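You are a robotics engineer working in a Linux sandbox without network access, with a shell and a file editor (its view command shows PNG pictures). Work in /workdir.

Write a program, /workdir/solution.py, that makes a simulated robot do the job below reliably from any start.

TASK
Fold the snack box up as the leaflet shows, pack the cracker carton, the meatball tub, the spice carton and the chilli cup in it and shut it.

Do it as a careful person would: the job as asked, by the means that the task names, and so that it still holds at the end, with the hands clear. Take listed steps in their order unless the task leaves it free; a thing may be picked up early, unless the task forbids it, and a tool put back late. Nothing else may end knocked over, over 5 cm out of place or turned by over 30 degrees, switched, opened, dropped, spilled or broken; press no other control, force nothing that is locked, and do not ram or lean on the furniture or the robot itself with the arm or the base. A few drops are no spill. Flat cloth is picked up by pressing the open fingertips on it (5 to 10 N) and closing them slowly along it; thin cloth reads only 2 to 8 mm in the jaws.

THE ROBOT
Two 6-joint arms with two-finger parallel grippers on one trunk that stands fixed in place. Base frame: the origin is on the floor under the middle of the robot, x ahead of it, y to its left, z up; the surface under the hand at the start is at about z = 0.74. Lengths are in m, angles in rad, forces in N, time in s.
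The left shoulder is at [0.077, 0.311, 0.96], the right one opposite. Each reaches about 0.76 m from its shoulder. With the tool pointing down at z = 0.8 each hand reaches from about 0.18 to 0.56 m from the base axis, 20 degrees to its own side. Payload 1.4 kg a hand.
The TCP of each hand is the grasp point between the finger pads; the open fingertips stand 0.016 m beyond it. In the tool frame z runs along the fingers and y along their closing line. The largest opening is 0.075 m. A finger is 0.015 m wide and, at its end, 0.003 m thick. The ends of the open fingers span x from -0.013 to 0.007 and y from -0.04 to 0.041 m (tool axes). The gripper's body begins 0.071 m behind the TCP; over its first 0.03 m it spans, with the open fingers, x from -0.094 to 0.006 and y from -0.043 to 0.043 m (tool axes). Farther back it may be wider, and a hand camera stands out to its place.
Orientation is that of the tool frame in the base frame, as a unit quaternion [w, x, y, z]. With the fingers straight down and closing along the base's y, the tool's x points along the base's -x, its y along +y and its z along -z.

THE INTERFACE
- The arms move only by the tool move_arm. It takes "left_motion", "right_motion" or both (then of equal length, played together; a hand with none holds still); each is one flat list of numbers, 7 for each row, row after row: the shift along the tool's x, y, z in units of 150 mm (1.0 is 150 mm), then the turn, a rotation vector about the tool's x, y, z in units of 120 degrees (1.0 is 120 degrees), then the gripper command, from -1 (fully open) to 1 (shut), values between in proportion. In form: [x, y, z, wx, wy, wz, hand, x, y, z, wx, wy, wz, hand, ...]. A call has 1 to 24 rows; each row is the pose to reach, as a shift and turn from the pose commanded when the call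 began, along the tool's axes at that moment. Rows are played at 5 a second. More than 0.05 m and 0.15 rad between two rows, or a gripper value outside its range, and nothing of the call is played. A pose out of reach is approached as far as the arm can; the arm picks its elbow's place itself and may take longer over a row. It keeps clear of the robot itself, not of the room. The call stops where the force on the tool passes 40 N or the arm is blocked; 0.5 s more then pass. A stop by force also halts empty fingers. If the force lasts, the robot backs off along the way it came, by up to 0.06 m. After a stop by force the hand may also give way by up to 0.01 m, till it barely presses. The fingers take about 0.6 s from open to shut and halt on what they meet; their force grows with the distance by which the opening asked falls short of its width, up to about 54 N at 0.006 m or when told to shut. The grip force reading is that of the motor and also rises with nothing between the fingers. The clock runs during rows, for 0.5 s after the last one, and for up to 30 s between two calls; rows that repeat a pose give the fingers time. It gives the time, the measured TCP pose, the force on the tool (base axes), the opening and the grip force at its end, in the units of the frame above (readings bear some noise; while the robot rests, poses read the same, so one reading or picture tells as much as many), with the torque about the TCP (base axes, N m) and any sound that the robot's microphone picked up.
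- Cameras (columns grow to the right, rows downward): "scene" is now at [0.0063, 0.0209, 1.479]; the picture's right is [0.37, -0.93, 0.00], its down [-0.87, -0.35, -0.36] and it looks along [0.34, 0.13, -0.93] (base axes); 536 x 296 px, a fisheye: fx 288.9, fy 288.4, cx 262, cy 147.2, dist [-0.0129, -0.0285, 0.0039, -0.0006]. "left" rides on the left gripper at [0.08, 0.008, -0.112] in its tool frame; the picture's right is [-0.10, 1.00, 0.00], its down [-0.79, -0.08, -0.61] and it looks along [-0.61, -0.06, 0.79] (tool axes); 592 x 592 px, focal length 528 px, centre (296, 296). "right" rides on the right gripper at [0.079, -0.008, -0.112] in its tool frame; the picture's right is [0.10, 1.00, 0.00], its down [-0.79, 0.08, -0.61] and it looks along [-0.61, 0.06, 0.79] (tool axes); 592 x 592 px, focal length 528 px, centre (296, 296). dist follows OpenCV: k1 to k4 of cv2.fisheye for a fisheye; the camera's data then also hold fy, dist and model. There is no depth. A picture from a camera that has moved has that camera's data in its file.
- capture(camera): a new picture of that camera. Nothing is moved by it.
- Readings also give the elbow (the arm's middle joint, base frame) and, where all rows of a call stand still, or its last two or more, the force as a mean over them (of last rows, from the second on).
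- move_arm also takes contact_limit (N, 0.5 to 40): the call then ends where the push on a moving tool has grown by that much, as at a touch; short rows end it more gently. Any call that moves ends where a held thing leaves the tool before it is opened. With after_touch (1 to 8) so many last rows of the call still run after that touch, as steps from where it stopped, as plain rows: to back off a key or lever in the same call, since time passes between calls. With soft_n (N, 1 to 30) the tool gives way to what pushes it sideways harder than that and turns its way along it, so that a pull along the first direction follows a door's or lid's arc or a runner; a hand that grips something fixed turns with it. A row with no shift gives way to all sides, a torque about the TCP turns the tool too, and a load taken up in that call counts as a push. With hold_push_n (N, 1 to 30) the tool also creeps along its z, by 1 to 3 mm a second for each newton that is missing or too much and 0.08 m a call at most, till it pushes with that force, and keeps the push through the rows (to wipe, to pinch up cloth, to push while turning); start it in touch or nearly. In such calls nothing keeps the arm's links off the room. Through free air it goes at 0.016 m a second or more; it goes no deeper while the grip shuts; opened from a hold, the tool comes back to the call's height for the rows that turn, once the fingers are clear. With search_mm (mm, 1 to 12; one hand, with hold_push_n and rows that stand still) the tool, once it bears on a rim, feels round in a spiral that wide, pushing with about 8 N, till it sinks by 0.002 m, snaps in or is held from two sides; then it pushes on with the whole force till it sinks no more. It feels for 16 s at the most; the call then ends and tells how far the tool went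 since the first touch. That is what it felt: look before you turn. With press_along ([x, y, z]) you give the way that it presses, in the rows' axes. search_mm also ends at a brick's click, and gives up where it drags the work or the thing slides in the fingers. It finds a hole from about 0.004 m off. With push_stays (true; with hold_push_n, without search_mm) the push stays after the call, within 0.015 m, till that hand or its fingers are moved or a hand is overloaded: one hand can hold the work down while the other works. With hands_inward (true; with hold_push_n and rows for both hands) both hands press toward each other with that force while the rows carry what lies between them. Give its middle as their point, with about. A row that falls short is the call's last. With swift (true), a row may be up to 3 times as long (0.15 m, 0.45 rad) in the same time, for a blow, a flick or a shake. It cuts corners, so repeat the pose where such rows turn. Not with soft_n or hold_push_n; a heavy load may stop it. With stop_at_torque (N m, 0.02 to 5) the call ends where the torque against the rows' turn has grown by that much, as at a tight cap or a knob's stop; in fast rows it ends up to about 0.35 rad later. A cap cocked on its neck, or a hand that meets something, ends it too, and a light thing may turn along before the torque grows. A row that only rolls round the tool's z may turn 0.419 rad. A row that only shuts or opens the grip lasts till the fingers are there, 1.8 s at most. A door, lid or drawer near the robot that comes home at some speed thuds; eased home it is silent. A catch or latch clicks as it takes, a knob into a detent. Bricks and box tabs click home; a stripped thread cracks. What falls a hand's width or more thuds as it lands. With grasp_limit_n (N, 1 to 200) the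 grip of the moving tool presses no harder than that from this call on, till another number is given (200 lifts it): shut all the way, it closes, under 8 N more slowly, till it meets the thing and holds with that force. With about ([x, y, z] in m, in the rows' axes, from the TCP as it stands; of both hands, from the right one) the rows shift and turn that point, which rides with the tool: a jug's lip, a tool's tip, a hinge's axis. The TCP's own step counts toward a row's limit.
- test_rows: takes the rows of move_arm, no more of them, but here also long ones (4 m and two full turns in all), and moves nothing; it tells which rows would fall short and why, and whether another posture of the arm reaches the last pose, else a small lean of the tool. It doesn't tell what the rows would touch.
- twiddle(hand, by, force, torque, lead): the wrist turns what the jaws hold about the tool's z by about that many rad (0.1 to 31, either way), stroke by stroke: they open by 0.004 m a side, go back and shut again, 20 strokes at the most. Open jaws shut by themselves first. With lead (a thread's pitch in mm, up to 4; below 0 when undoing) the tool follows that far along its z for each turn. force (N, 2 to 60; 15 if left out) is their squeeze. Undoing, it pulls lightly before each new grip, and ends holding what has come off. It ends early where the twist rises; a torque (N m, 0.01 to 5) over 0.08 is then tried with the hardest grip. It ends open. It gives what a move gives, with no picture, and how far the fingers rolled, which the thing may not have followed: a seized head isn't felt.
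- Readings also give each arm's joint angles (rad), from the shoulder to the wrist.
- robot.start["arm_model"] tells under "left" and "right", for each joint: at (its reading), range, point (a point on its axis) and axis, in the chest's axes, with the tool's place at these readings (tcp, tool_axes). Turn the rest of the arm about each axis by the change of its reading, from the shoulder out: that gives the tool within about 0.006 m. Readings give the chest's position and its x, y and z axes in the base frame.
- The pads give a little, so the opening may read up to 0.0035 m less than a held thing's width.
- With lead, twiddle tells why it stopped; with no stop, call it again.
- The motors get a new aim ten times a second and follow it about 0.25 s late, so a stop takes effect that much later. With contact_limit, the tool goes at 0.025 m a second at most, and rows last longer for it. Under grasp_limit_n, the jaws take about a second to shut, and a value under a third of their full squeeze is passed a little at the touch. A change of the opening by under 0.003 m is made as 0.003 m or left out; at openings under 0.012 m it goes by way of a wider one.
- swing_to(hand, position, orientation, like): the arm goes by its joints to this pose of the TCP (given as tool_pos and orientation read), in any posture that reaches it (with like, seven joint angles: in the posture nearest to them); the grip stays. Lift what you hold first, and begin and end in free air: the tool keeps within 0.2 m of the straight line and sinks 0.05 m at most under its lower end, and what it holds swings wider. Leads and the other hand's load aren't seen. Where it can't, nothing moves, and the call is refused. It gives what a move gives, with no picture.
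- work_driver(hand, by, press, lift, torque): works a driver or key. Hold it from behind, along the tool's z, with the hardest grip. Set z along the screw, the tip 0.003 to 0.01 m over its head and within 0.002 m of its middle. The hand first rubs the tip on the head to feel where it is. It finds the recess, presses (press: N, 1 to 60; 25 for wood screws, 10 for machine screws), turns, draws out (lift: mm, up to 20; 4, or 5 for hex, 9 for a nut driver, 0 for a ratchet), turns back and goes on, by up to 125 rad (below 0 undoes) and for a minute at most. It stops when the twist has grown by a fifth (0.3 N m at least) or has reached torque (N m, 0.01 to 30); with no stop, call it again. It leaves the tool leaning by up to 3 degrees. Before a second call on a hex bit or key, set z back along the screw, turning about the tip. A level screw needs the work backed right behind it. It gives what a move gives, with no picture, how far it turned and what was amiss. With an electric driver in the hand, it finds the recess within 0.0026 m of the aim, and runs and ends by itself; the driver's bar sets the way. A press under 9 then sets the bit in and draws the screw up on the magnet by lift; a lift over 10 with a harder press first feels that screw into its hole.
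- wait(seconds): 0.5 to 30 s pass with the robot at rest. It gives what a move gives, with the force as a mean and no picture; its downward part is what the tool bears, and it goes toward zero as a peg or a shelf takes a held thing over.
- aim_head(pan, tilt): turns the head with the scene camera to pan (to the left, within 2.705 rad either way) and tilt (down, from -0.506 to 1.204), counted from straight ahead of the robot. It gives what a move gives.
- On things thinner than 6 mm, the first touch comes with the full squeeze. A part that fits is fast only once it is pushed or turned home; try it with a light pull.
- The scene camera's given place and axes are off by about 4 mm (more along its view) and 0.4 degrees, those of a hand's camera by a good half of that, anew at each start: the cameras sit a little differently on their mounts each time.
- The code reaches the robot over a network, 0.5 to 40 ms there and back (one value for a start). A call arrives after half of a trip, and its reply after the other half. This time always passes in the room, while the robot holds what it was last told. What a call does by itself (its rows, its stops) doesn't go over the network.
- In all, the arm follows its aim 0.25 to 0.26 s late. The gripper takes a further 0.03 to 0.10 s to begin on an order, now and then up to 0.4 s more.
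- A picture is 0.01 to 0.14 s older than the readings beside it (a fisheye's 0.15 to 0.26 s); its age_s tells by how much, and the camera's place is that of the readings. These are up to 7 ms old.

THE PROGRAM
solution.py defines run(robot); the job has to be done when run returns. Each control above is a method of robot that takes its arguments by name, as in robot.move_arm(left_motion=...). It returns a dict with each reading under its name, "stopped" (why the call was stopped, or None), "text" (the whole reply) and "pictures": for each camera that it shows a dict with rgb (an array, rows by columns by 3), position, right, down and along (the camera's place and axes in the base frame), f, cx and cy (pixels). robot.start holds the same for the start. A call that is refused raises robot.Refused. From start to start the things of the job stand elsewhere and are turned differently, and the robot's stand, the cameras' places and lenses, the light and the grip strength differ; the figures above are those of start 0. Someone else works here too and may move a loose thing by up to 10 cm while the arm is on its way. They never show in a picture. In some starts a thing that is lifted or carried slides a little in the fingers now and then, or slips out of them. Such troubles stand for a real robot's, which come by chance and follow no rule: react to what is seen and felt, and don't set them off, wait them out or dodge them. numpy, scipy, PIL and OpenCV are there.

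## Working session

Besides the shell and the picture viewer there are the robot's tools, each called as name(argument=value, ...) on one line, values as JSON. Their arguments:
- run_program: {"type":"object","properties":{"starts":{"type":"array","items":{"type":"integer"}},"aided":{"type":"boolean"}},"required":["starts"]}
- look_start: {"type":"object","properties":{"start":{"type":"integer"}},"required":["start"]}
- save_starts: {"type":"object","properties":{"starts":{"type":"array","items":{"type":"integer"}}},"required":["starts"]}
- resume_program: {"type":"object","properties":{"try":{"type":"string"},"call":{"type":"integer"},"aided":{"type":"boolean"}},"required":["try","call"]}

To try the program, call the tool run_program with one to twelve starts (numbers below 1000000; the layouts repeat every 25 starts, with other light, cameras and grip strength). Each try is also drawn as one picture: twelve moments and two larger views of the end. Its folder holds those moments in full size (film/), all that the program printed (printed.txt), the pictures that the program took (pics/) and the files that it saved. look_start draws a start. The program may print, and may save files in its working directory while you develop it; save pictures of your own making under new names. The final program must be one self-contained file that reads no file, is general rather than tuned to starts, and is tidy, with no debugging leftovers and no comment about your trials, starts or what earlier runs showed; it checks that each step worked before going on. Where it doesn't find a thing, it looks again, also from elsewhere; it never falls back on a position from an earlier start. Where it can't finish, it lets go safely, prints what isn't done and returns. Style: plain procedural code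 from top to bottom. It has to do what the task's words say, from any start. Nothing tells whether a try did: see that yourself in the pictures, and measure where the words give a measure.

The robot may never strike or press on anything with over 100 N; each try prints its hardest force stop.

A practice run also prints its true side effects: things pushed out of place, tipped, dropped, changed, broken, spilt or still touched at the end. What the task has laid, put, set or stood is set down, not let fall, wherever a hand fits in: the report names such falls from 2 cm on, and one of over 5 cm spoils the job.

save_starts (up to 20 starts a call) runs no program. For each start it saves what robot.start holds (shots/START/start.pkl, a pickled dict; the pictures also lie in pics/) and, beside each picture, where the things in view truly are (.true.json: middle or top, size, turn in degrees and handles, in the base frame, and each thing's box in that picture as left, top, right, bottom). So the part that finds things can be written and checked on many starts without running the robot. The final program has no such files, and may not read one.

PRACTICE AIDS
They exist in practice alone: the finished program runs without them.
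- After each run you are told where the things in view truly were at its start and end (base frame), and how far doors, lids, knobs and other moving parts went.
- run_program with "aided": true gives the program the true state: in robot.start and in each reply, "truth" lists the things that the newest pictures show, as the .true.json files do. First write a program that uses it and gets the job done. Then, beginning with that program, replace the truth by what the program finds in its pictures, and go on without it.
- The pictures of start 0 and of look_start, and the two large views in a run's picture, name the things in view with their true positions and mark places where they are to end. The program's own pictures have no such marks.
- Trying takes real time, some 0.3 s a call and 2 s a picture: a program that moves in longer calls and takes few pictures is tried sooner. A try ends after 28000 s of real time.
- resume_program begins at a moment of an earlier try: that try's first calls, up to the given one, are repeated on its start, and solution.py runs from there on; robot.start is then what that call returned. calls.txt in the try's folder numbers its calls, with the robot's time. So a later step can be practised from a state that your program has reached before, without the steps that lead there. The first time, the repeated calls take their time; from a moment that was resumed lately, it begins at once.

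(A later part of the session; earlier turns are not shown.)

```bash
cd /workdir && cat src/k_job.py && cat src/h_fold.py
```

```text
# ------------------------------------------------------------------ the job

# For each stage of the work: between which places (x, y, yaw) the box is to stand, and how far it then reaches toward the board.
STATIONS = {"near side": ((385, -255, -5), (410, -215, 5), 225), "far side": ((360, -255, -5), (400, -215, 5), 225),
            "roll": ((355, -215, -5), (390, -185, 5), 118), "back": ((355, -235, -5), (390, -195, 5), 105),
            "far wing": ((363, -215, -23), (387, -185, -13), 105), "near wing": ((413, -205, -8), (437, -175, 2), 105),
            "packing": ((360, -175, -3), (385, -145, 10), 97), "shutting": ((345, -205, -8), (415, -130, 14), 85)}


def station(stage):
    """The limits of the box's place at a stage of the work: in the hands' reach, on the table, clear of board and leaflet."""
    low, high = np.array(STATIONS[stage][:2], float)
    high[1] = min(high[1], S["board"][:, 1].min() - STATIONS[stage][2])
    low[1] = min(low[1], high[1] - 25)
    if stage == "near side":
        low[0] = max(low[0], S["edge"] + 162)
        high[0] = low[0] + 28
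    high[0] = np.clip(S["things"]["leaflet"][:, 0].min() - 160, low[0] + 16, high[0])
    return low, high


def free_hands():
    for hand in HANDS:
        try:
            let_go(hand)
        except Trouble as trouble:
            print("While letting go:", trouble)


def attempt(panels, step, *arguments):
    """Do a step that moves the box or these panels, free the hands if it goes wrong, and see what came of it."""
    before = dict(S["angles"])
    try:
        step(*arguments)
    except Trouble as trouble:
        print("Trying again:", trouble)
        free_hands()
    look([name for name in CREASES if name in panels or abs(S["angles"][name] - before[name]) > 10], before)


def bring_to(stage):
    low, high = station(stage)
    for tries in range(7):
        leeway = max(2 * (stage == S.get("stage")), tries - 2) * vec(3, 3, 1)
        if (S["box"] > low - leeway).all() and (S["box"] < high + leeway).all():
            S["stage"] = stage
            return
        attempt([], shift_box, (low + high) / 2)
    raise Trouble("the box could not be moved to where it can be worked on")


def fold(panel, least, stage, step, *arguments):
    """Repeat a step till the panel stands at the least angle."""
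    for _ in range(4):
        if S["angles"][panel] < least:
            if stage:
                bring_to(stage)
            attempt([panel], step, *arguments)
    if S["angles"][panel] < least:
        raise Trouble("the " + panel + " does not stay folded")


def learn_hands(count):
    """Calibrate both hands on the flat blank, and once more if the blank was moved meanwhile."""
    for _ in range(4):
        find_box([S["angles"]])
        was, errors = S["box"], {camera: known.copy() for camera, known in S["errors"].items()}
        try:
            for hand in HANDS:
                calibrate(hand, count)
                park()
            find_box([S["angles"]])
            if (abs(S["box"] - was) < (2.5, 2.5, 1)).all():
                S["calibrated"] = True
                return
        except Trouble as trouble:
            print("Trying again:", trouble)
        S["errors"] = errors
    raise Trouble("the hands' cameras could not be calibrated")


def get_ready():
    survey()
    learn_hands(6)
    bring_to("near side")
    learn_hands(11)


def fold_wings(least):
    for end in ENDS:
        fold(end + " wing", 42, end + " wing", turn_wing, end)
        fold(end + " wing", least, end + " wing", flatten_wing, end)


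def fold_sides(slack=0):
    for end in ("near", "far"):
        fold(end + " side", 13, end + " side", lift_side, end)
        fold(end + " side", 70 - slack, end + " side", raise_side, end)
    for end in ENDS:
        fold(end + " front ear", 68 - slack, "far side", turn_front_ear, end)


def fold_up():
    fold_sides()
    for _ in range(8):
        if not is_rolled():
            fold_sides(15)
        if S["angles"]["front wall"] < 30:
            bring_to("far side")
            attempt(["front wall"], raise_front_wall)
        elif not (is_rolled() and S["seated"]):
            bring_to("roll")
            attempt(ROLLED, reseat_tabs if is_rolled() else roll_front_wall)
    if not is_rolled():
        raise Trouble("the front wall does not stay rolled")
    S["angles"].update({end + " front ear": 90 for end in ENDS})
    for end in ENDS:
        fold(end + " back ear", 60, "back", turn_back_ear, end)
        fold(end + " back ear", 84, "back", flatten_back_ear, end)
    fold("back wall", 15, "back", raise_back_wall)
    fold("lid", 28, "back", raise_lid)
    fold_wings(87)
    fold("flap", 45, "near wing", turn_flap)


def pack(name):
    for tries in range(6):
        locate(name)
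        if is_packed(name):
            return
        try:
            if tries < 5:
                transfer(name)
        except Trouble as trouble:
            print("Trying again:", trouble)
            free_hands()
            look()
            bring_to("packing")
    raise Trouble("the " + name + " is not in the box")


def pack_goods():
    """Pack the goods one by one, then see that they all still stand as they should."""
    bring_to("packing")
    find_goods()
    for name in [*GOODS, *GOODS]:
        pack(name)


def shut_box():
    for _ in range(5):
        if S["angles"]["back wall"] < 65:
            fold_wings(84)
            bring_to("shutting")
        fold("flap", 40, None, turn_flap)
        attempt(SHUT, shut_lid)
        if is_shut() and lid_covers_goods():
            return
    raise Trouble("the lid does not stay shut")


def run(robot):
    to_do = {"finding the box": get_ready, "folding it up": fold_up, "packing the goods": pack_goods, "shutting it": shut_box}
    try:
        begin(robot)
        for stage in list(to_do):
            to_do[stage]()
            del to_do[stage]
        print("The box is folded, packed and shut.")
        park()
    except Trouble as trouble:
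        free_hands()
        print("Stopped because", trouble, "- not done:", ", ".join(to_do) or "parking the arms")


# ------------------------------------------------------------------ folding


def lift_side(end):
    """Catch the back ear between the fingertips and tip it up; its side comes along."""
    ear = ENDS[end], 1
    inner = catch_ear(ear, hold_front)
    for tilt, down in ((12, 8), (25, 2), (40, 2), (48, 2)):
        move("right", [hooked(ear, inner + tilt / 12 * Z, tilt, 43, INNER, down, 43)], turn=4)
    inner, up = to_box(read_tip("right", -ENDS[end])), -lean(0, -ENDS[end] * 48)[:, 2]
    move("right", [hooked(ear, inner + Z, 48, 43, INNER, 0, 43)], rest=1)
    move("right", [hooked(ear, inner + out * up + rise * Z, tilt, width, INNER)
                   for out, rise, tilt, width in ((2, 0, 48, 48), (10, 0, 45, 50), (20, 8, 36, 50), (20, 45, 10, 50))], step=10)
    S["angles"][end + " side"] = 20
    let_go("left")


def raise_side(end):
    """Sweep the lifted side up by its edge, turn it far inward in the jaws and press its crease."""
    s, name, y = ENDS[end], end + " side", -40
    now, aslant = S["angles"][name], 82
    deep = min(19, 49 * np.sin(np.radians(now)) - 2)

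    def behind_edge(angle, width, push=0.0, under=None):
        axes = lean(0, s * np.interp(angle, (35, 66), (under or scooping, 90 - aslant)))
        tip = on_panel(name, (s * 140.4, y, 0), {name: angle}) + deep * axes[:, 2]
        return at(tip, axes, width, s, push * vec(-s, 0, 0.15), 5 * (width == 2))

    def on_face(angle, tool, width=2, push=(0, 0)):
        tip = on_panel(name, (s * (140.4 - deep), y, 0), {name: angle})
        return at(tip, lean(0, s * (90 - tool)), width, s, push[0] * rot(Y, s * push[1]) @ -Z, 5 * (width == 2))

    scooping = max((26, 20, 14, 8), key=lambda under: ease("right", moved(behind_edge(now, 45, under=under), 9 * s * X)))
    arrive("right", moved(behind_edge(now, 45), (9 * s, 0, 55)))
    hold_front()
    move("right", [moved(behind_edge(now, 45), (9 * s, 0, 12))], grasp_limit_n=50)
    move("right", [moved(behind_edge(now, 45), 8 * s * X), behind_edge(now, 45, 1.5)], step=4)
    sweep = [behind_edge(*values) for values in np.linspace((now, 45, 2.2), (max(now, 66), 22, 3), 12)]
    closing = [behind_edge(aslant, width, 2.5) for width in (15, 8, 2, 2, 2, 2, 2)]
    play(braced("right", sweep + closing))
    if not 0.8 < read_width("right") < 4:
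        raise Trouble("the jaws did not catch the " + name)
    move("right", [on_face(angle, angle, push=(2, 0)) for angle in np.linspace(aslant, 130, 7)])
    pressing = steps(S["aim"]["right"], [on_face(130, 130, 2, (7, 30)), on_face(132, 132, 27, (10, 30)), on_face(135, 105, 30, (11, 27)),
                                         on_face(140, 80, 30, (14, 20)), on_face(152, 76, 30, (22, 15))], 10, 5.5)
    play(braced("right", pressing + pressing[-1:] * 3))
    play(braced("right", steps(pressing[-1], [on_face(135, 80, 30, (5, 25)), on_face(115, 85, 30), on_face(85, 90, 35)], 8, 5.5)))
    S["angles"][name] = 85
    move("right", [moved(S["aim"]["right"], 40 * Z)])
    let_go("left")


def crease(grip, peak, hold, giving=None):
    """Pinch a panel, turn it about its crease up to the peak and ease it back; other panels give by so many degrees."""
    name, now, rest = grip[0], dict(S["angles"]), 0.55 * peak - 3

    def turned(angle, width=2):
        share = np.clip((angle - 60) / (peak - 60), 0, 1)
        return pinching(grip, {name: angle, **{other: now[other] + share * by for other, by in (giving or {}).items()}}, width)

    take(grip, 40, opening=35, hold=hold)
    move("right", [turned(angle) for angle in np.r_[np.linspace(now[name], peak, 16), np.linspace(peak, rest, 8)]], turn=8)
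    S["angles"][name] = rest
    move("right", [turned(rest, 25)], rest=1)
    move("right", [backed(turned(rest, 25), 40)], step=20)
    let_go("left")


def flatten(name, spot, along, slant, flip, away, hold):
    """Set the jaws across the V of a panel and its parent and shut them, so that the crease keeps a right angle.

    spot lies on the crease; the fingers point along it, slanted toward the V's opening, and come from the direction away.
    """
    parent, hinge, out, outline = PANELS[name]
    out, length, now = vec(*out, 0), max((vec(*outline) - hinge) @ out), S["angles"][name]
    turn, shift = panel_frames(S["angles"])[parent]

    def astride(angle, extra=0, force=0, back=0):
        gape = np.radians(180 - angle)
        low, high = -31 * out, (length if length < 45 else 31) * (Z * np.sin(gape) - out * np.cos(gape))
        split = max(np.arctan2((high - low) @ out, (high - low) @ Z), gape / 4)
        closing, opening = out * np.sin(split) + Z * np.cos(split), Z * np.sin(split) - out * np.cos(split)
        deep = max(low @ opening, high @ opening) + 5
        first, last = -deep * np.tan(split) - 1.2, min(length, deep / np.cos(gape - split)) * np.sin(gape - split) + 1.2
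        tip = vec(*spot, CARD / 2) + (deep - 6) * opening + (first + last) / 2 * closing + back * away
        axes = facing(along * np.cos(np.radians(slant)) + opening * np.sin(np.radians(slant)), flip * np.cross(along, opening))
        return at(turn @ tip + shift, turn @ axes, min(OPEN, last - first + extra), 0, -force * turn @ out)

    arrive("right", astride(now, 20, back=55))
    hold()
    move("right", [astride(now, 12)], grasp_limit_n=45)
    play({"right": [astride(angle, force=1.8) for angle in np.arange(now, 174, 6)] + [dict(astride(174, force=1), squeeze=8)] * 3})
    play({"right": [astride(angle) for angle in (160, 145, 130, 115, 100)] + [astride(88, 15)] * 2})
    S["angles"][name] = 92
    move("right", [astride(88, 15, back=55)])
    let_go("left")


def turn_front_ear(end):
    s, side = ENDS[end], end + " side"
    spot = (-70 * s, 170, 2)
    press("left", spot, reaching(spot, 112, 34, -90) if s > 0 else reaching(spot, 90, 34), 12)
    crease((end + " front ear", (s * 122, 123), 90 + 90 * s, -1), 152, None, {side: max(0, 88 - S["angles"][side])})


def raise_front_wall():
    """The right hand tips the box, the left fingers slip under the inner wall's edge and push the front wall up."""
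    grip = side_grip("far", -50, -22)
    take(grip, 40)
    held, pivot, tipping = S["aim"]["right"], from_box([0, -324, 0]), rot(rot(Z, S["box"][2]) @ X, 5)
    move("right", [dict(held, tip=pivot + tipping @ (held["tip"] - pivot) + 6 * Z, axes=tipping @ held["axes"])], step=10)
    set_jaws("left", 0)
    swing("left", at((0, 212, 60), tilted(-30, 42)))
    move("left", [at((0, 205, 20), tilted(-30, 42))], step=10)
    move("left", [at((0, 166, 12), tilted(-30, 42))], step=5)
    for goal in steps(S["aim"]["right"], [held], 8, 5):
        move("right", [goal])
        if read_push("right")[2] < -3.5 or read_width("right") < 1:
            raise Trouble("the box has slipped in the jaws")
    move("right", [pinching(grip, {"far side": 84}, force=-14 * Z)], step=10)

    def on_arc(angle, radius, by, inward):
        out, up = rot(X, angle) @ Y, rot(X, angle) @ Z
        return at(BASE_Y * Y + radius * out, tilted(-30, by), force=2 * up - inward * out)

    arc = ((8, 88, 42, 0.8), (26, 84, 42, 0.8), (47, 78, 40, 0.6), (65, 75, 36, 0.3), (80, 74, 33, 0), (98, 75, 30, 0))
    play(braced("left", steps(S["aim"]["left"], [on_arc(*values) for values in arc], 7, 5.5)))
    shove("left", [on_arc(*arc[-1])], 4)
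    move("left", [dict(on_arc(angle, 75, by, 0), force=0 * Z) for angle, by in ((80, 33), (60, 42), (45, 42))], step=10)
    move("left", [at((0, 175, 65), tilted(-30, 42))])
    S["angles"].update({"front wall": 48, **curled(15)})
    let_go("right")


def roll_front_wall():
    """Stand the front wall up and roll the inner wall down into the box; rocking it lets the ears slide in behind it."""
    grip, now = side_grip("far", -50, -22), S["angles"]

    def rolling(wall, curl, off=0):
        slope = wall + curl
        folds = {"front wall": wall, "wall top": min(90, 0.85 * curl), "inner wall": curl - min(90, 0.85 * curl)}
        tip, inside = (on_panel("inner wall", (0, 174, z - off), folds) for z in (-1, 0))
        by, width, force = (np.interp(slope, (60, 105, 118, 135, 150, 165, 180, 195), values) for values in (
            (42, 28, 28, 22, 16, 10, 5, 0), (0, 0, 5, 25, 45, 55, 55, 50), (1, 2, 3, 3, 5, 5, 6, 4)))
        return at(tip, tilted(-30, by), width, -1, (off == 0) * force * (inside - tip))

    wall, curl = now["front wall"], min(105, now["wall top"] + now["inner wall"])
    take(grip, 40)
    move("right", [pinching(grip, {"far side": 84}, force=-14 * Z)], step=10)
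    arrive("left", rolling(wall, curl, 40))
    move("left", [rolling(wall, curl, 5)], step=10)
    shove("left", [rolling(angle, curl) for angle in np.linspace(wall, 90, 6)], 5)
    move("right", [pinching(grip, {"far side": 89}, force=-16 * Z)], step=10)
    for angle in np.linspace(curl, 88, 6)[1:]:
        shove("left", [rolling(90, angle)], 9)
    for angle, force in ((80, 1.5), (92, 3), (100, 4)) * (4 if curl < 40 else 7):
        play(braced("left", [dict(rolling(90, angle), force=force * unit(rolling(90, angle)["force"]))] * 2))
    shove("left", [rolling(90, 105)], 9)
    S["angles"].update(ROLLED)
    for z, width, force in ((36, 44, 5), (28, 39, 4), (18, 35, 4), (7, 31, 1)):
        shove("left", [at((0, 83 - width, z), tilted(-30, 0), width, -1, -force * Z)], 12, close=3)
    seat_tabs()


def reseat_tabs():
    take(side_grip("far", -50, -22), 40)
    move("right", [dict(S["aim"]["right"], force=-16 * Z)])
    arrive("left", at((0, 78, 80), tilted(-30, 0), 30))
    move("left", [at((0, 78, 8), tilted(-30, 0), 30)], step=15)
    seat_tabs()


def seat_tabs():
    """Shut the jaws on the rolled wall, draw its inner half down and press on its top till both tabs click into their slots."""
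    axes, heard = tilted(-30, 0), S["clicks"]
    for _ in range(4):
        if read_width("left") > 11:
            move("left", [at((0, 82, 7), axes, 9, 1, -Z, 9)], rest=5, grasp_limit_n=50)
    if read_width("left") > 11:
        raise Trouble("the inner wall does not lie against the front wall")
    for width, squeeze in ((9, 9), (13, 0), (17, 0)):
        play(braced("left", [at((0, 73, 10), axes, width, -1, (0, 5, -5), squeeze)] * 2))
    play(braced("left", steps(S["aim"]["left"], [at((0, 66, 10), axes, 24, -1)], 3, 5)))
    move("left", [at((0, 78, 75), axes, 24)])
    set_jaws("left", 0)
    goal = at((0, 75, 53), tilted(-20, 10))
    move("left", [moved(goal, 15 * Z)])
    for force in (8, 14, 22):
        if force == 8 or S["clicks"] < heard + 2:
            move("left", [goal, dict(goal, force=-force * Z)][force > 8:], step=5, rest=2)
    S["seated"] = S["clicks"] >= heard + 2
    let_go("left")
    let_go("right")


def turn_back_ear(end):
    s = ENDS[end]
    crease((end + " back ear", (s * 122, -121), 90 + 90 * s, 1), 150, hold_wall_top)


def flatten_back_ear(end):
    s = ENDS[end]
    flatten(end + " back ear", (s * 120.5, -EAR_Y), -s * X, 0, s, s * X, hold_wall_top)


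def raise_back_wall():
    """Pitch the box up about its back crease; the table holds the back wall down."""
    take(side_grip("far", -45, 37, 27), 55, room=60, opening=25)
    held, pivot, axis = S["aim"]["right"], from_box([0, -BASE_Y, 1]), rot(Z, S["box"][2]) @ X

    def pitched(angle, down):
        return dict(held, tip=pivot + rot(axis, angle) @ (held["tip"] - pivot), axes=rot(axis, angle) @ held["axes"], force=-down * Z)

    move("right", [pitched(angle, min(5, angle / 12)) for angle in np.r_[6:91:6, 83:54:-7]])
    move("right", [pitched(angle, 0) for angle in np.linspace(50, 0, 8)])
    S["angles"].update({"back wall": 27, "lid": 4})
    let_go("right")


def raise_lid():
    """Pinch the flap, stand the lid upright and push down along it, which creases it at the back wall."""
    grip, wall, lid = ("flap", (0, -308), 34, 1), S["angles"]["back wall"], S["angles"]["lid"]

    def standing(wall_angle, slope, force=(0, 0, 0), width=2):
        return pinching(grip, {"back wall": wall_angle, "lid": slope - wall_angle}, width, force)

    take(grip, 40, room=55, opening=50, hold=hold_wall_top)
    move("right", [standing(*angles) for angles in np.linspace((wall, wall + lid), (50, 90), 9)[1:]])
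    move("right", [standing(angle, slope, -down * Z) for angle, slope, down in (
        (30, 90, 1), (15, 90, 3), (5, 90, 4), (5, 102, 4), (5, 90, 3), (15, 90, 1), (40, 90, 0), (27, 80, 0))])
    S["angles"].update({"back wall": 23, "lid": 43})
    move("right", [standing(27, 80, width=30)], rest=1)
    move("right", [backed(standing(27, 80, width=30), 45)], step=20)
    let_go("left")


def turn_wing(end):
    s = ENDS[end]
    crease((end + " wing", (s * 116, -248), 90 if s > 0 else 62, 1), 112, hold_wall)


def flatten_wing(end):
    s = ENDS[end]
    flatten(end + " wing", (s * WING_X, -240), Y, 25 * (s < 0), s, unit(s * X - Z), hold_wall)


def turn_flap():
    crease(("flap", (0, -308), 54, 1), 118, lambda: hold_wall_top(10, 50, 16), {"lid": -10, "back wall": -13})
```

```bash
cd /workdir && cat src/c_route.py && cat src/b_box.py && cat tools/dry2.py
```

```text
# ------------------------------------------------------------------ routes through free air

FINGER_BALLS = vec([0, 11, 6], [0, -5, 7], [-13, -5, 7], [-3, -28, 9], [-30, -28, 9],
                   [-5, -55, 12], [-30, -55, 12], [-58, -55, 12])  # tool x, z and radius
HAND_BALLS = vec(*[[x, y, -88, 22] for x in (-12, -44, -76) for y in (-48, 0, 48)],
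                 [-44, 0, -125, 38], [-44, 0, -165, 42], [40, 0, -115, 14], [82, 0, -115, 24])
BALL_GROUPS = [np.arange(*span) for span in ((0, 8), (8, 16), (16, 27), (27, 29), (29, 32), (31, 37), (35, 38))]
ROOM = 18  # that a route keeps from everything


def arm_balls(hand, q, width, true=False):
    """Middles and radii of balls that fill the fingers, the hand, its camera and the arm."""
    points, _, frames, tcp, axes = links(hand, q)
    if true:
        tcp, axes = true_pose(hand, q)
    x, z, radius = FINGER_BALLS.T
    local = np.vstack([np.c_[x, s * (width / 2 + radius - 4), z, radius] for s in (1, -1)] + [HAND_BALLS])
    forearm = np.linspace(points[3], points[2] + 60 * frames[2][0][:, 2], 5)
    arm = [points[4] + 58 * frames[3][0][:, 2], points[4], *forearm, points[2], points[1]]
    return np.vstack([tcp + local[:, :3] @ axes.T, arm]), np.r_[local[:, 3], [45] * len(arm)]


def card_points(changes=None):
    """Points all over the box, as it stands or with some angles changed, in the base frame."""
    grid = np.mgrid[-140:141:10, -325:187:10].reshape(2, -1).T
    points = []
    for name, (turn, shift) in panel_frames({**S["angles"], **(changes or {})}).items():
        outline = np.float32(PANELS[name][3])
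        rim = np.linspace(outline, np.roll(outline, 1, 0), 16).reshape(-1, 2)
        flat = np.vstack([rim, grid[((grid > outline.min(0)) & (grid < outline.max(0) - 4)).all(1)]])
        points.append(np.c_[flat, np.ones(len(flat))] @ turn.T + shift)
    return from_box(np.vstack(points))


def off_trunk(middles):
    """How far points are from the trunk's plate and the arms' posts."""
    x, y, z = middles.T
    plate = np.linalg.norm(np.maximum(0, [x - 161, abs(y) - 467, 798 - z, z - 859]), axis=0)
    return np.minimum(plate, np.hypot(np.maximum(0, np.hypot(x - 67, abs(y) - 300) - 53), np.maximum(0, z - 978)))


def trunk_room(hand, q, width):
    middles, radii = arm_balls(hand, q, width)
    return (off_trunk(middles) - radii)[:-1].min()


def room_around(hand, width, things=None):
    """A function that tells how far the arm, at some joint angles, stays from everything known."""
    other = OTHER[hand]
    others, sizes = arm_balls(other, joints_for(other, S["aim"][other]), read_width(other))
    things = KDTree(np.vstack([*(things or S["things"].values()), card_points()]))

    def room(q):
        middles, radii = arm_balls(hand, q, width)
        upper_arm, middles, radii = np.linspace(*middles[-2:], 8), middles[:-1], radii[:-1]
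        arms = (np.linalg.norm(middles[:, None] - others, axis=2) - sizes).min(1) - 10
        own = np.linalg.norm(middles[:29, None] - upper_arm, axis=2).min(1) - 45 - radii[:29]
        return min(own.min(), (np.min([things.query(middles)[0], middles[:, 2] - TABLE, off_trunk(middles), arms], axis=0) - radii).min())

    return room


def joint_steps(first, last, size):
    count = 1 + int(np.linalg.norm((last - first) * vec(1.4, 1.4, 1.2, 1, 1, 1)) / size)
    return np.linspace(first, last, count + 1)[1:]


def route(hand, first, last, width):
    """Joint angles by way of which the arm gets from first to last without touching anything, or None."""
    room = room_around(hand, width)
    ends = [(q, room(q) - 2) for q in (first, last)]

    def free(a, b):
        return all(room(q) > min([ROOM] + [near + 25 * np.linalg.norm(q - end) for end, near in ends])
                   for q in joint_steps(a, b, 0.04)[::-1])

    def raised(q, by):
        tcp, axes = links(hand, q)[3:]
        return np.clip(joints_at(hand, tcp + by * unit(Z - axes[:, 2]), axes), JOINT_LOW + 0.1, JOINT_HIGH - 0.1)

    if free(first, last):
        return [last]
    chance, trees = np.random.default_rng(0), ([[first]], [[last]])
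    for attempt in range(600):
        tree, facing_tree = trees[attempt % 2], trees[1 - attempt % 2]
        chain = tree[0] if attempt < 6 else tree[chance.integers(len(tree))]
        q = raised(chain[-1], 50 * (1 + attempt // 2) if attempt < 6 else 30) + (attempt >= 6) * chance.normal(0, 0.22, 6)
        if (q > JOINT_LOW + 0.08).all() and (q < JOINT_HIGH - 0.08).all() and q[2] > 0.5 and free(chain[-1], q):
            tree.append(chain + [q])
            nearest = min(facing_tree, key=lambda c: np.linalg.norm(c[-1] - q))
            if free(q, nearest[-1]):
                return (chain + [q] + nearest[::-1])[::1 - 2 * (attempt % 2)][1:]
    return None


def swing(hand, goal, rest=0):
    """Go round everything to an aim in free air; the grip stays."""
    now, q = S["aim"][hand], joints_for(hand, S["aim"][hand])
    stations = route(hand, q, joints_for(hand, goal), read_width(hand))
    if stations is None:
        raise Trouble("no free way for the " + hand + " hand")
    way = []
    for first, last in zip([q] + stations, stations):
        for q in joint_steps(first, last, 0.14):
            tcp, axes = true_pose(hand, q)
            way.append(aim(tcp + FINGER_END * axes[:, 2], axes, now["width"], squeeze=now["squeeze"]))
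        way.append(way[-1])
    play({hand: way[:-1] + way[-1:] * rest})


# ------------------------------------------------------------------ the box

BASE_X, BASE_Y = 91.5, 81.5
EAR_Y, WALL_Y, TOP_Y = 78.2, 130.6, 137.5
WING_X, FLAP_Y = 87.0, 284.0
TABLE, CARD = 740, 3


def mirrored(half):
    return half + [(-x, y) for x, y in half[::-1]]


def panel_table():
    """name: parent, a point of its crease, the way it extends when flat, its outline in the flat blank."""
    table = {
        "base": (None, (0, 0), (0, 1), mirrored([(BASE_X, BASE_Y), (BASE_X, -BASE_Y)])),
        "front wall": ("base", (0, BASE_Y), (0, 1), mirrored([(92.9, WALL_Y), (92.9, BASE_Y)])),
        "wall top": ("front wall", (0, WALL_Y), (0, 1), mirrored([(88.5, TOP_Y), (88.9, WALL_Y)])),
        "inner wall": ("wall top", (0, TOP_Y), (0, 1), mirrored(
            [(34, 183.5), (35, 186.5), (67.5, 186.5), (68.5, 183.5), (85.7, 183.5), (88.5, TOP_Y)])),
        "back wall": ("base", (0, -BASE_Y), (0, -1), mirrored([(BASE_X, -BASE_Y), (BASE_X, -WALL_Y)])),
        "lid": ("back wall", (0, -WALL_Y), (0, -1), mirrored([(WING_X, -WALL_Y), (WING_X, -FLAP_Y)])),
        "flap": ("lid", (0, -FLAP_Y), (0, -1), mirrored([(82.1, -FLAP_Y), (70.4, -324.7)])),
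    }
    for end, s in ENDS.items():
        for name, parent, crease, out, outline in (
                (" side", "base", (BASE_X, 0), (1, 0),
                 [(BASE_X, EAR_Y), (140.4, EAR_Y), (140.4, -EAR_Y), (BASE_X, -EAR_Y)]),
                (" front ear", end + " side", (0, EAR_Y), (0, 1),
                 [(94.7, EAR_Y), (94.7, 137.3), (128.4, 137.3), (138.5, 117.1), (138.4, EAR_Y)]),
                (" back ear", end + " side", (0, -EAR_Y), (0, -1),
                 [(138.4, -EAR_Y), (138.5, -115), (128.4, -135.1), (94.6, -135.1), (94.6, -EAR_Y)]),
                (" wing", "lid", (WING_X, 0), (1, 0),
                 [(WING_X, -137.1), (99.3, -141), (110.3, -152), (119.3, -165.6), (127.8, -182.5), (127.8, -261.5),
                  (WING_X, -277.5)])):
            table[end + name] = (parent, (s * crease[0], crease[1]), (s * out[0], out[1]),
                                 [(s * x, y) for x, y in outline[::s]])
    return table


ENDS = {"far": 1, "near": -1}
PANELS = panel_table()
CREASES = list(PANELS)[1:]
ROLLED = {"front wall": 90, "wall top": 81, "inner wall": 98}
GAPING = {"back wall": 25, "lid": 40, "flap": 55}
SHUT = {"back wall": 88, "lid": 94, "flap": 85}


def family(name):
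    """The panel and all that hang on it."""
    return [name] + [member for child in CREASES if PANELS[child][0] == name for member in family(child)]


def curled(curl):
    """How the two creases of the front wall's roll share this angle when nothing presses on them."""
    top = np.interp(curl, (0, 80), (0, 54))
    return {"wall top": top, "inner wall": curl - top}


def is_rolled():
    return bool(S["angles"]["inner wall"] > 90)


def is_shut():
    return S["angles"]["back wall"] > 80 and S["angles"]["back wall"] + S["angles"]["lid"] > 174


def is_locked(name):
    return is_rolled() and (name in ROLLED or "front ear" in name)


def panel_frames(angles):
    """For each panel, the turn and shift that take the flat blank's points to their place in the box frame."""
    frames = {"base": (np.eye(3), np.zeros(3))}
    for name in CREASES:
        parent, crease, out, _ = PANELS[name]
        turn, shift = frames[parent]
        fold, pivot = rot(np.cross([*out, 0], Z), angles[name]), vec(*crease, CARD / 2)
        frames[name] = turn @ fold, shift + turn @ (pivot - fold @ pivot)
    return frames


def on_panel(name, point, changes=None):
    """Box-frame place of a point of the flat blank, as the box stands or with some angles changed."""
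    turn, shift = panel_frames({**S["angles"], **(changes or {})})[name]
    return turn @ np.array(point, float) + shift


def from_box(points):
    x, y, yaw = S["box"]
    return vec(x, y, TABLE) + np.array(points, float) @ rot(Z, yaw).T


def to_box(points):
    x, y, yaw = S["box"]
    return (points - vec(x, y, TABLE)) @ rot(Z, yaw)


def at(tip, axes, width=0, finger=0, force=(0, 0, 0), squeeze=0):
    """An aim given in the box frame."""
    turn = rot(Z, S["box"][2])
    return aim(from_box(tip), turn @ axes, width, finger, turn @ vec(*force), squeeze)


def moved(goal, by, **changes):
    """The aim shifted in the box frame."""
    return dict(goal, tip=goal["tip"] + rot(Z, S["box"][2]) @ vec(*by), **changes)


def tilted(x, y):
    """Tool axes leant toward +x and +y by these angles, the jaws closing along y."""
    along = -unit(vec(np.tan(np.radians(x)), np.tan(np.radians(y)), 1))
    return facing(along, np.cross(along, unit(np.cross(Y, along))))


def facing(along, closing):
    """Tool axes from the direction of the fingers and that of the +y finger."""
    return np.c_[np.cross(closing, along), closing, along]


def pinching(grip, changes=None, width=2, force=(0, 0, 0)):
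    """The aim that has the jaws round a panel; at the card's own width they pinch it.

    grip: the panel and, on the flat blank, the fingertips' place, their bearing and whether the +y finger is on top.
    """
    name, point, pointing, upper = grip
    turn, shift = panel_frames({**S["angles"], **(changes or {})})[name]
    return at(turn @ vec(*point, CARD / 2) + shift, turn @ facing(heading(pointing), upper * Z), width, 0, force, 4 * (width == 2))
"""kinematic dry run of the src program over the saved layouts, with the guard model"""
import sys,os,json; os.environ['DRY']='1'
sys.path[:0]=['/workdir/tools','/workdir/exp2']
import dev,guard as G,kin
from dev import *
g=vars(dev); os.makedirs('/workdir/tmp/dry',exist_ok=True); os.chdir('/workdir/tmp/dry')
W={}
def warn(kind,val):
    k=(where().split('>',1)[-1] if where().startswith('bring') else where(),kind); W[k]=min(W.get(k,1e9),val)
def quat(R): q=Rotation.from_matrix(R).as_quat(); return [q[3],*q[:3]]
def settle(h,goal):
    tcp,ax=links(h,joints_for(h,goal))[3:]; S['reply'].update({h+'_tool_pos':tcp/1000,h+'_orientation':quat(ax),h+'_gripper_width':goal['width']/1000,h+'_grasp_force':0})
def play(ways,*a,**k):
    P={h:commands(h,w) for h,w in ways.items()}; tree=KDTree(np.vstack(list(S['things'].values()))) if S['things'] else None; free='swing' in where()
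    for i in range(len(next(iter(ways.values())))):
        for h in ways: S['sent'][h],S['aim'][h]=P[h][i],ways[h][i]
        c={h:(S['sent'][h][0]/1000,S['sent'][h][1],max(0,S['aim'][h]['width']-S['aim'][h]['squeeze'])/1000) for h in HANDS}
        for h in ways:
            q=joints_at(h,*S['sent'][h]); m=min((q-JOINT_LOW).min(),(JOINT_HIGH-q).min(),(q[2]-0.3)/2)
            if m<0.03: warn(h+' limit j%d'%(1+np.argmin(np.minimum(q-JOINT_LOW,JOINT_HIGH-q)-[0,0,.27,0,0,0])),np.degrees(m)); continue
            try:
                b=G.bodygap(h,*c[h])
                if b<12: warn(h+' body',b)
            except TypeError: warn(h+' ik',0)
            if tree and not free:
                m,r=arm_balls(h,joints_for(h,ways[h][i]),ways[h][i]['width'],true=True); d=(tree.query(m)[0]-r).min()
                if d<5: warn(h+' things',d)
        try:
            a_=G.armgap(c['left'],c['right'])
            if a_<12: warn('arms',a_)
        except TypeError: pass
    for h in ways: settle(h,ways[h][-1])
class R:
    class Refused(Exception): pass
    def __init__(s,st): s.start=st
    def __getattr__(s,a): return lambda **k:{'text':''}
def arrive(h,goal):
    set_jaws(h,goal['width']); swing(h,goal)
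def look(*a): park()
g.update(pack_goods=lambda:bring_to("packing"),shut_box=lambda:None)
def survey():
    n=CUR[0]; f=f'/workdir/tmp/lay{n}.pkl'; S['angles']=dict.fromkeys(CREASES,0.); S['box']=vec(400,-200,0)
    if not os.path.exists(f):
        v=view_of('scene',S['robot'].start['pictures']['scene']); pickle.dump((search_box(v,range(-180,180,3))[0],find_table_edge(v),find_board(v),find_leaflet(v)),open(f,'wb'))
    S['box'],S['edge'],S['board'],L=pickle.load(open(f,'rb')); S['things']={'leaflet':L,'board':board_points(35)}; park()
    if n in(2,14,17,21): S['things']['leaflet']=leaflet_points(max(560,S['edge']+390),-180,0,*np.mgrid[-0.5:0.51:0.025,0:1.01:0.025].reshape(2,-1))
CUR=[0]
def attempt(panels,step,*a):
    try: step(*a)
    except Trouble as e: warn(step.__name__+' TROUBLE '+str(e),0); raise
    park()
    if step is shift_box:
        P=card_points(); warn('slid to %s'%S['box'].round(),0) if (abs(S['box']-a[0])>(20,20,8)).any() else 0
_wb=with_box
def with_box(place):
    first=S['box']; t=KDTree(np.vstack([board_points(5)]+[S['things'].get('leaflet',board_points(5))]))
    for S['box'] in np.linspace(first,place,12)[1:]:
        d=t.query(card_points())[0].min()
        if d<15: warn('card to things',d)
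    S['box']=first; return _wb(place)
g.update(play=play,arrive=arrive,look=look,survey=survey,learn_hands=lambda c:None,attempt=attempt,with_box=with_box,read_push=lambda *a:np.zeros(3))
if len(sys.argv)>2: exec(open(sys.argv[2]).read())
A={}
for n in eval(sys.argv[1]):
    CUR[0]=n; W.clear(); S.clear(); st=pickle.load(open(f'/workdir/shots/{n}/start.pkl','rb')); st['text']=''
    D.update(n=0,log=[],truth={},marks={},fold=0,first=0,cheat=False,tries={},most=9,stop=os.environ.get('STOP'))
    try: run(R(st))
    except Trouble as e:
        if 'dev stop' not in str(e): print(n,'FAIL',e,state())
    for k,v in W.items(): A.setdefault(k,[]).append(f'{n}:{v:.0f}')
for k,v in A.items(): print(k[0][-70:],'|',k[1],'|',' '.join(v))
```

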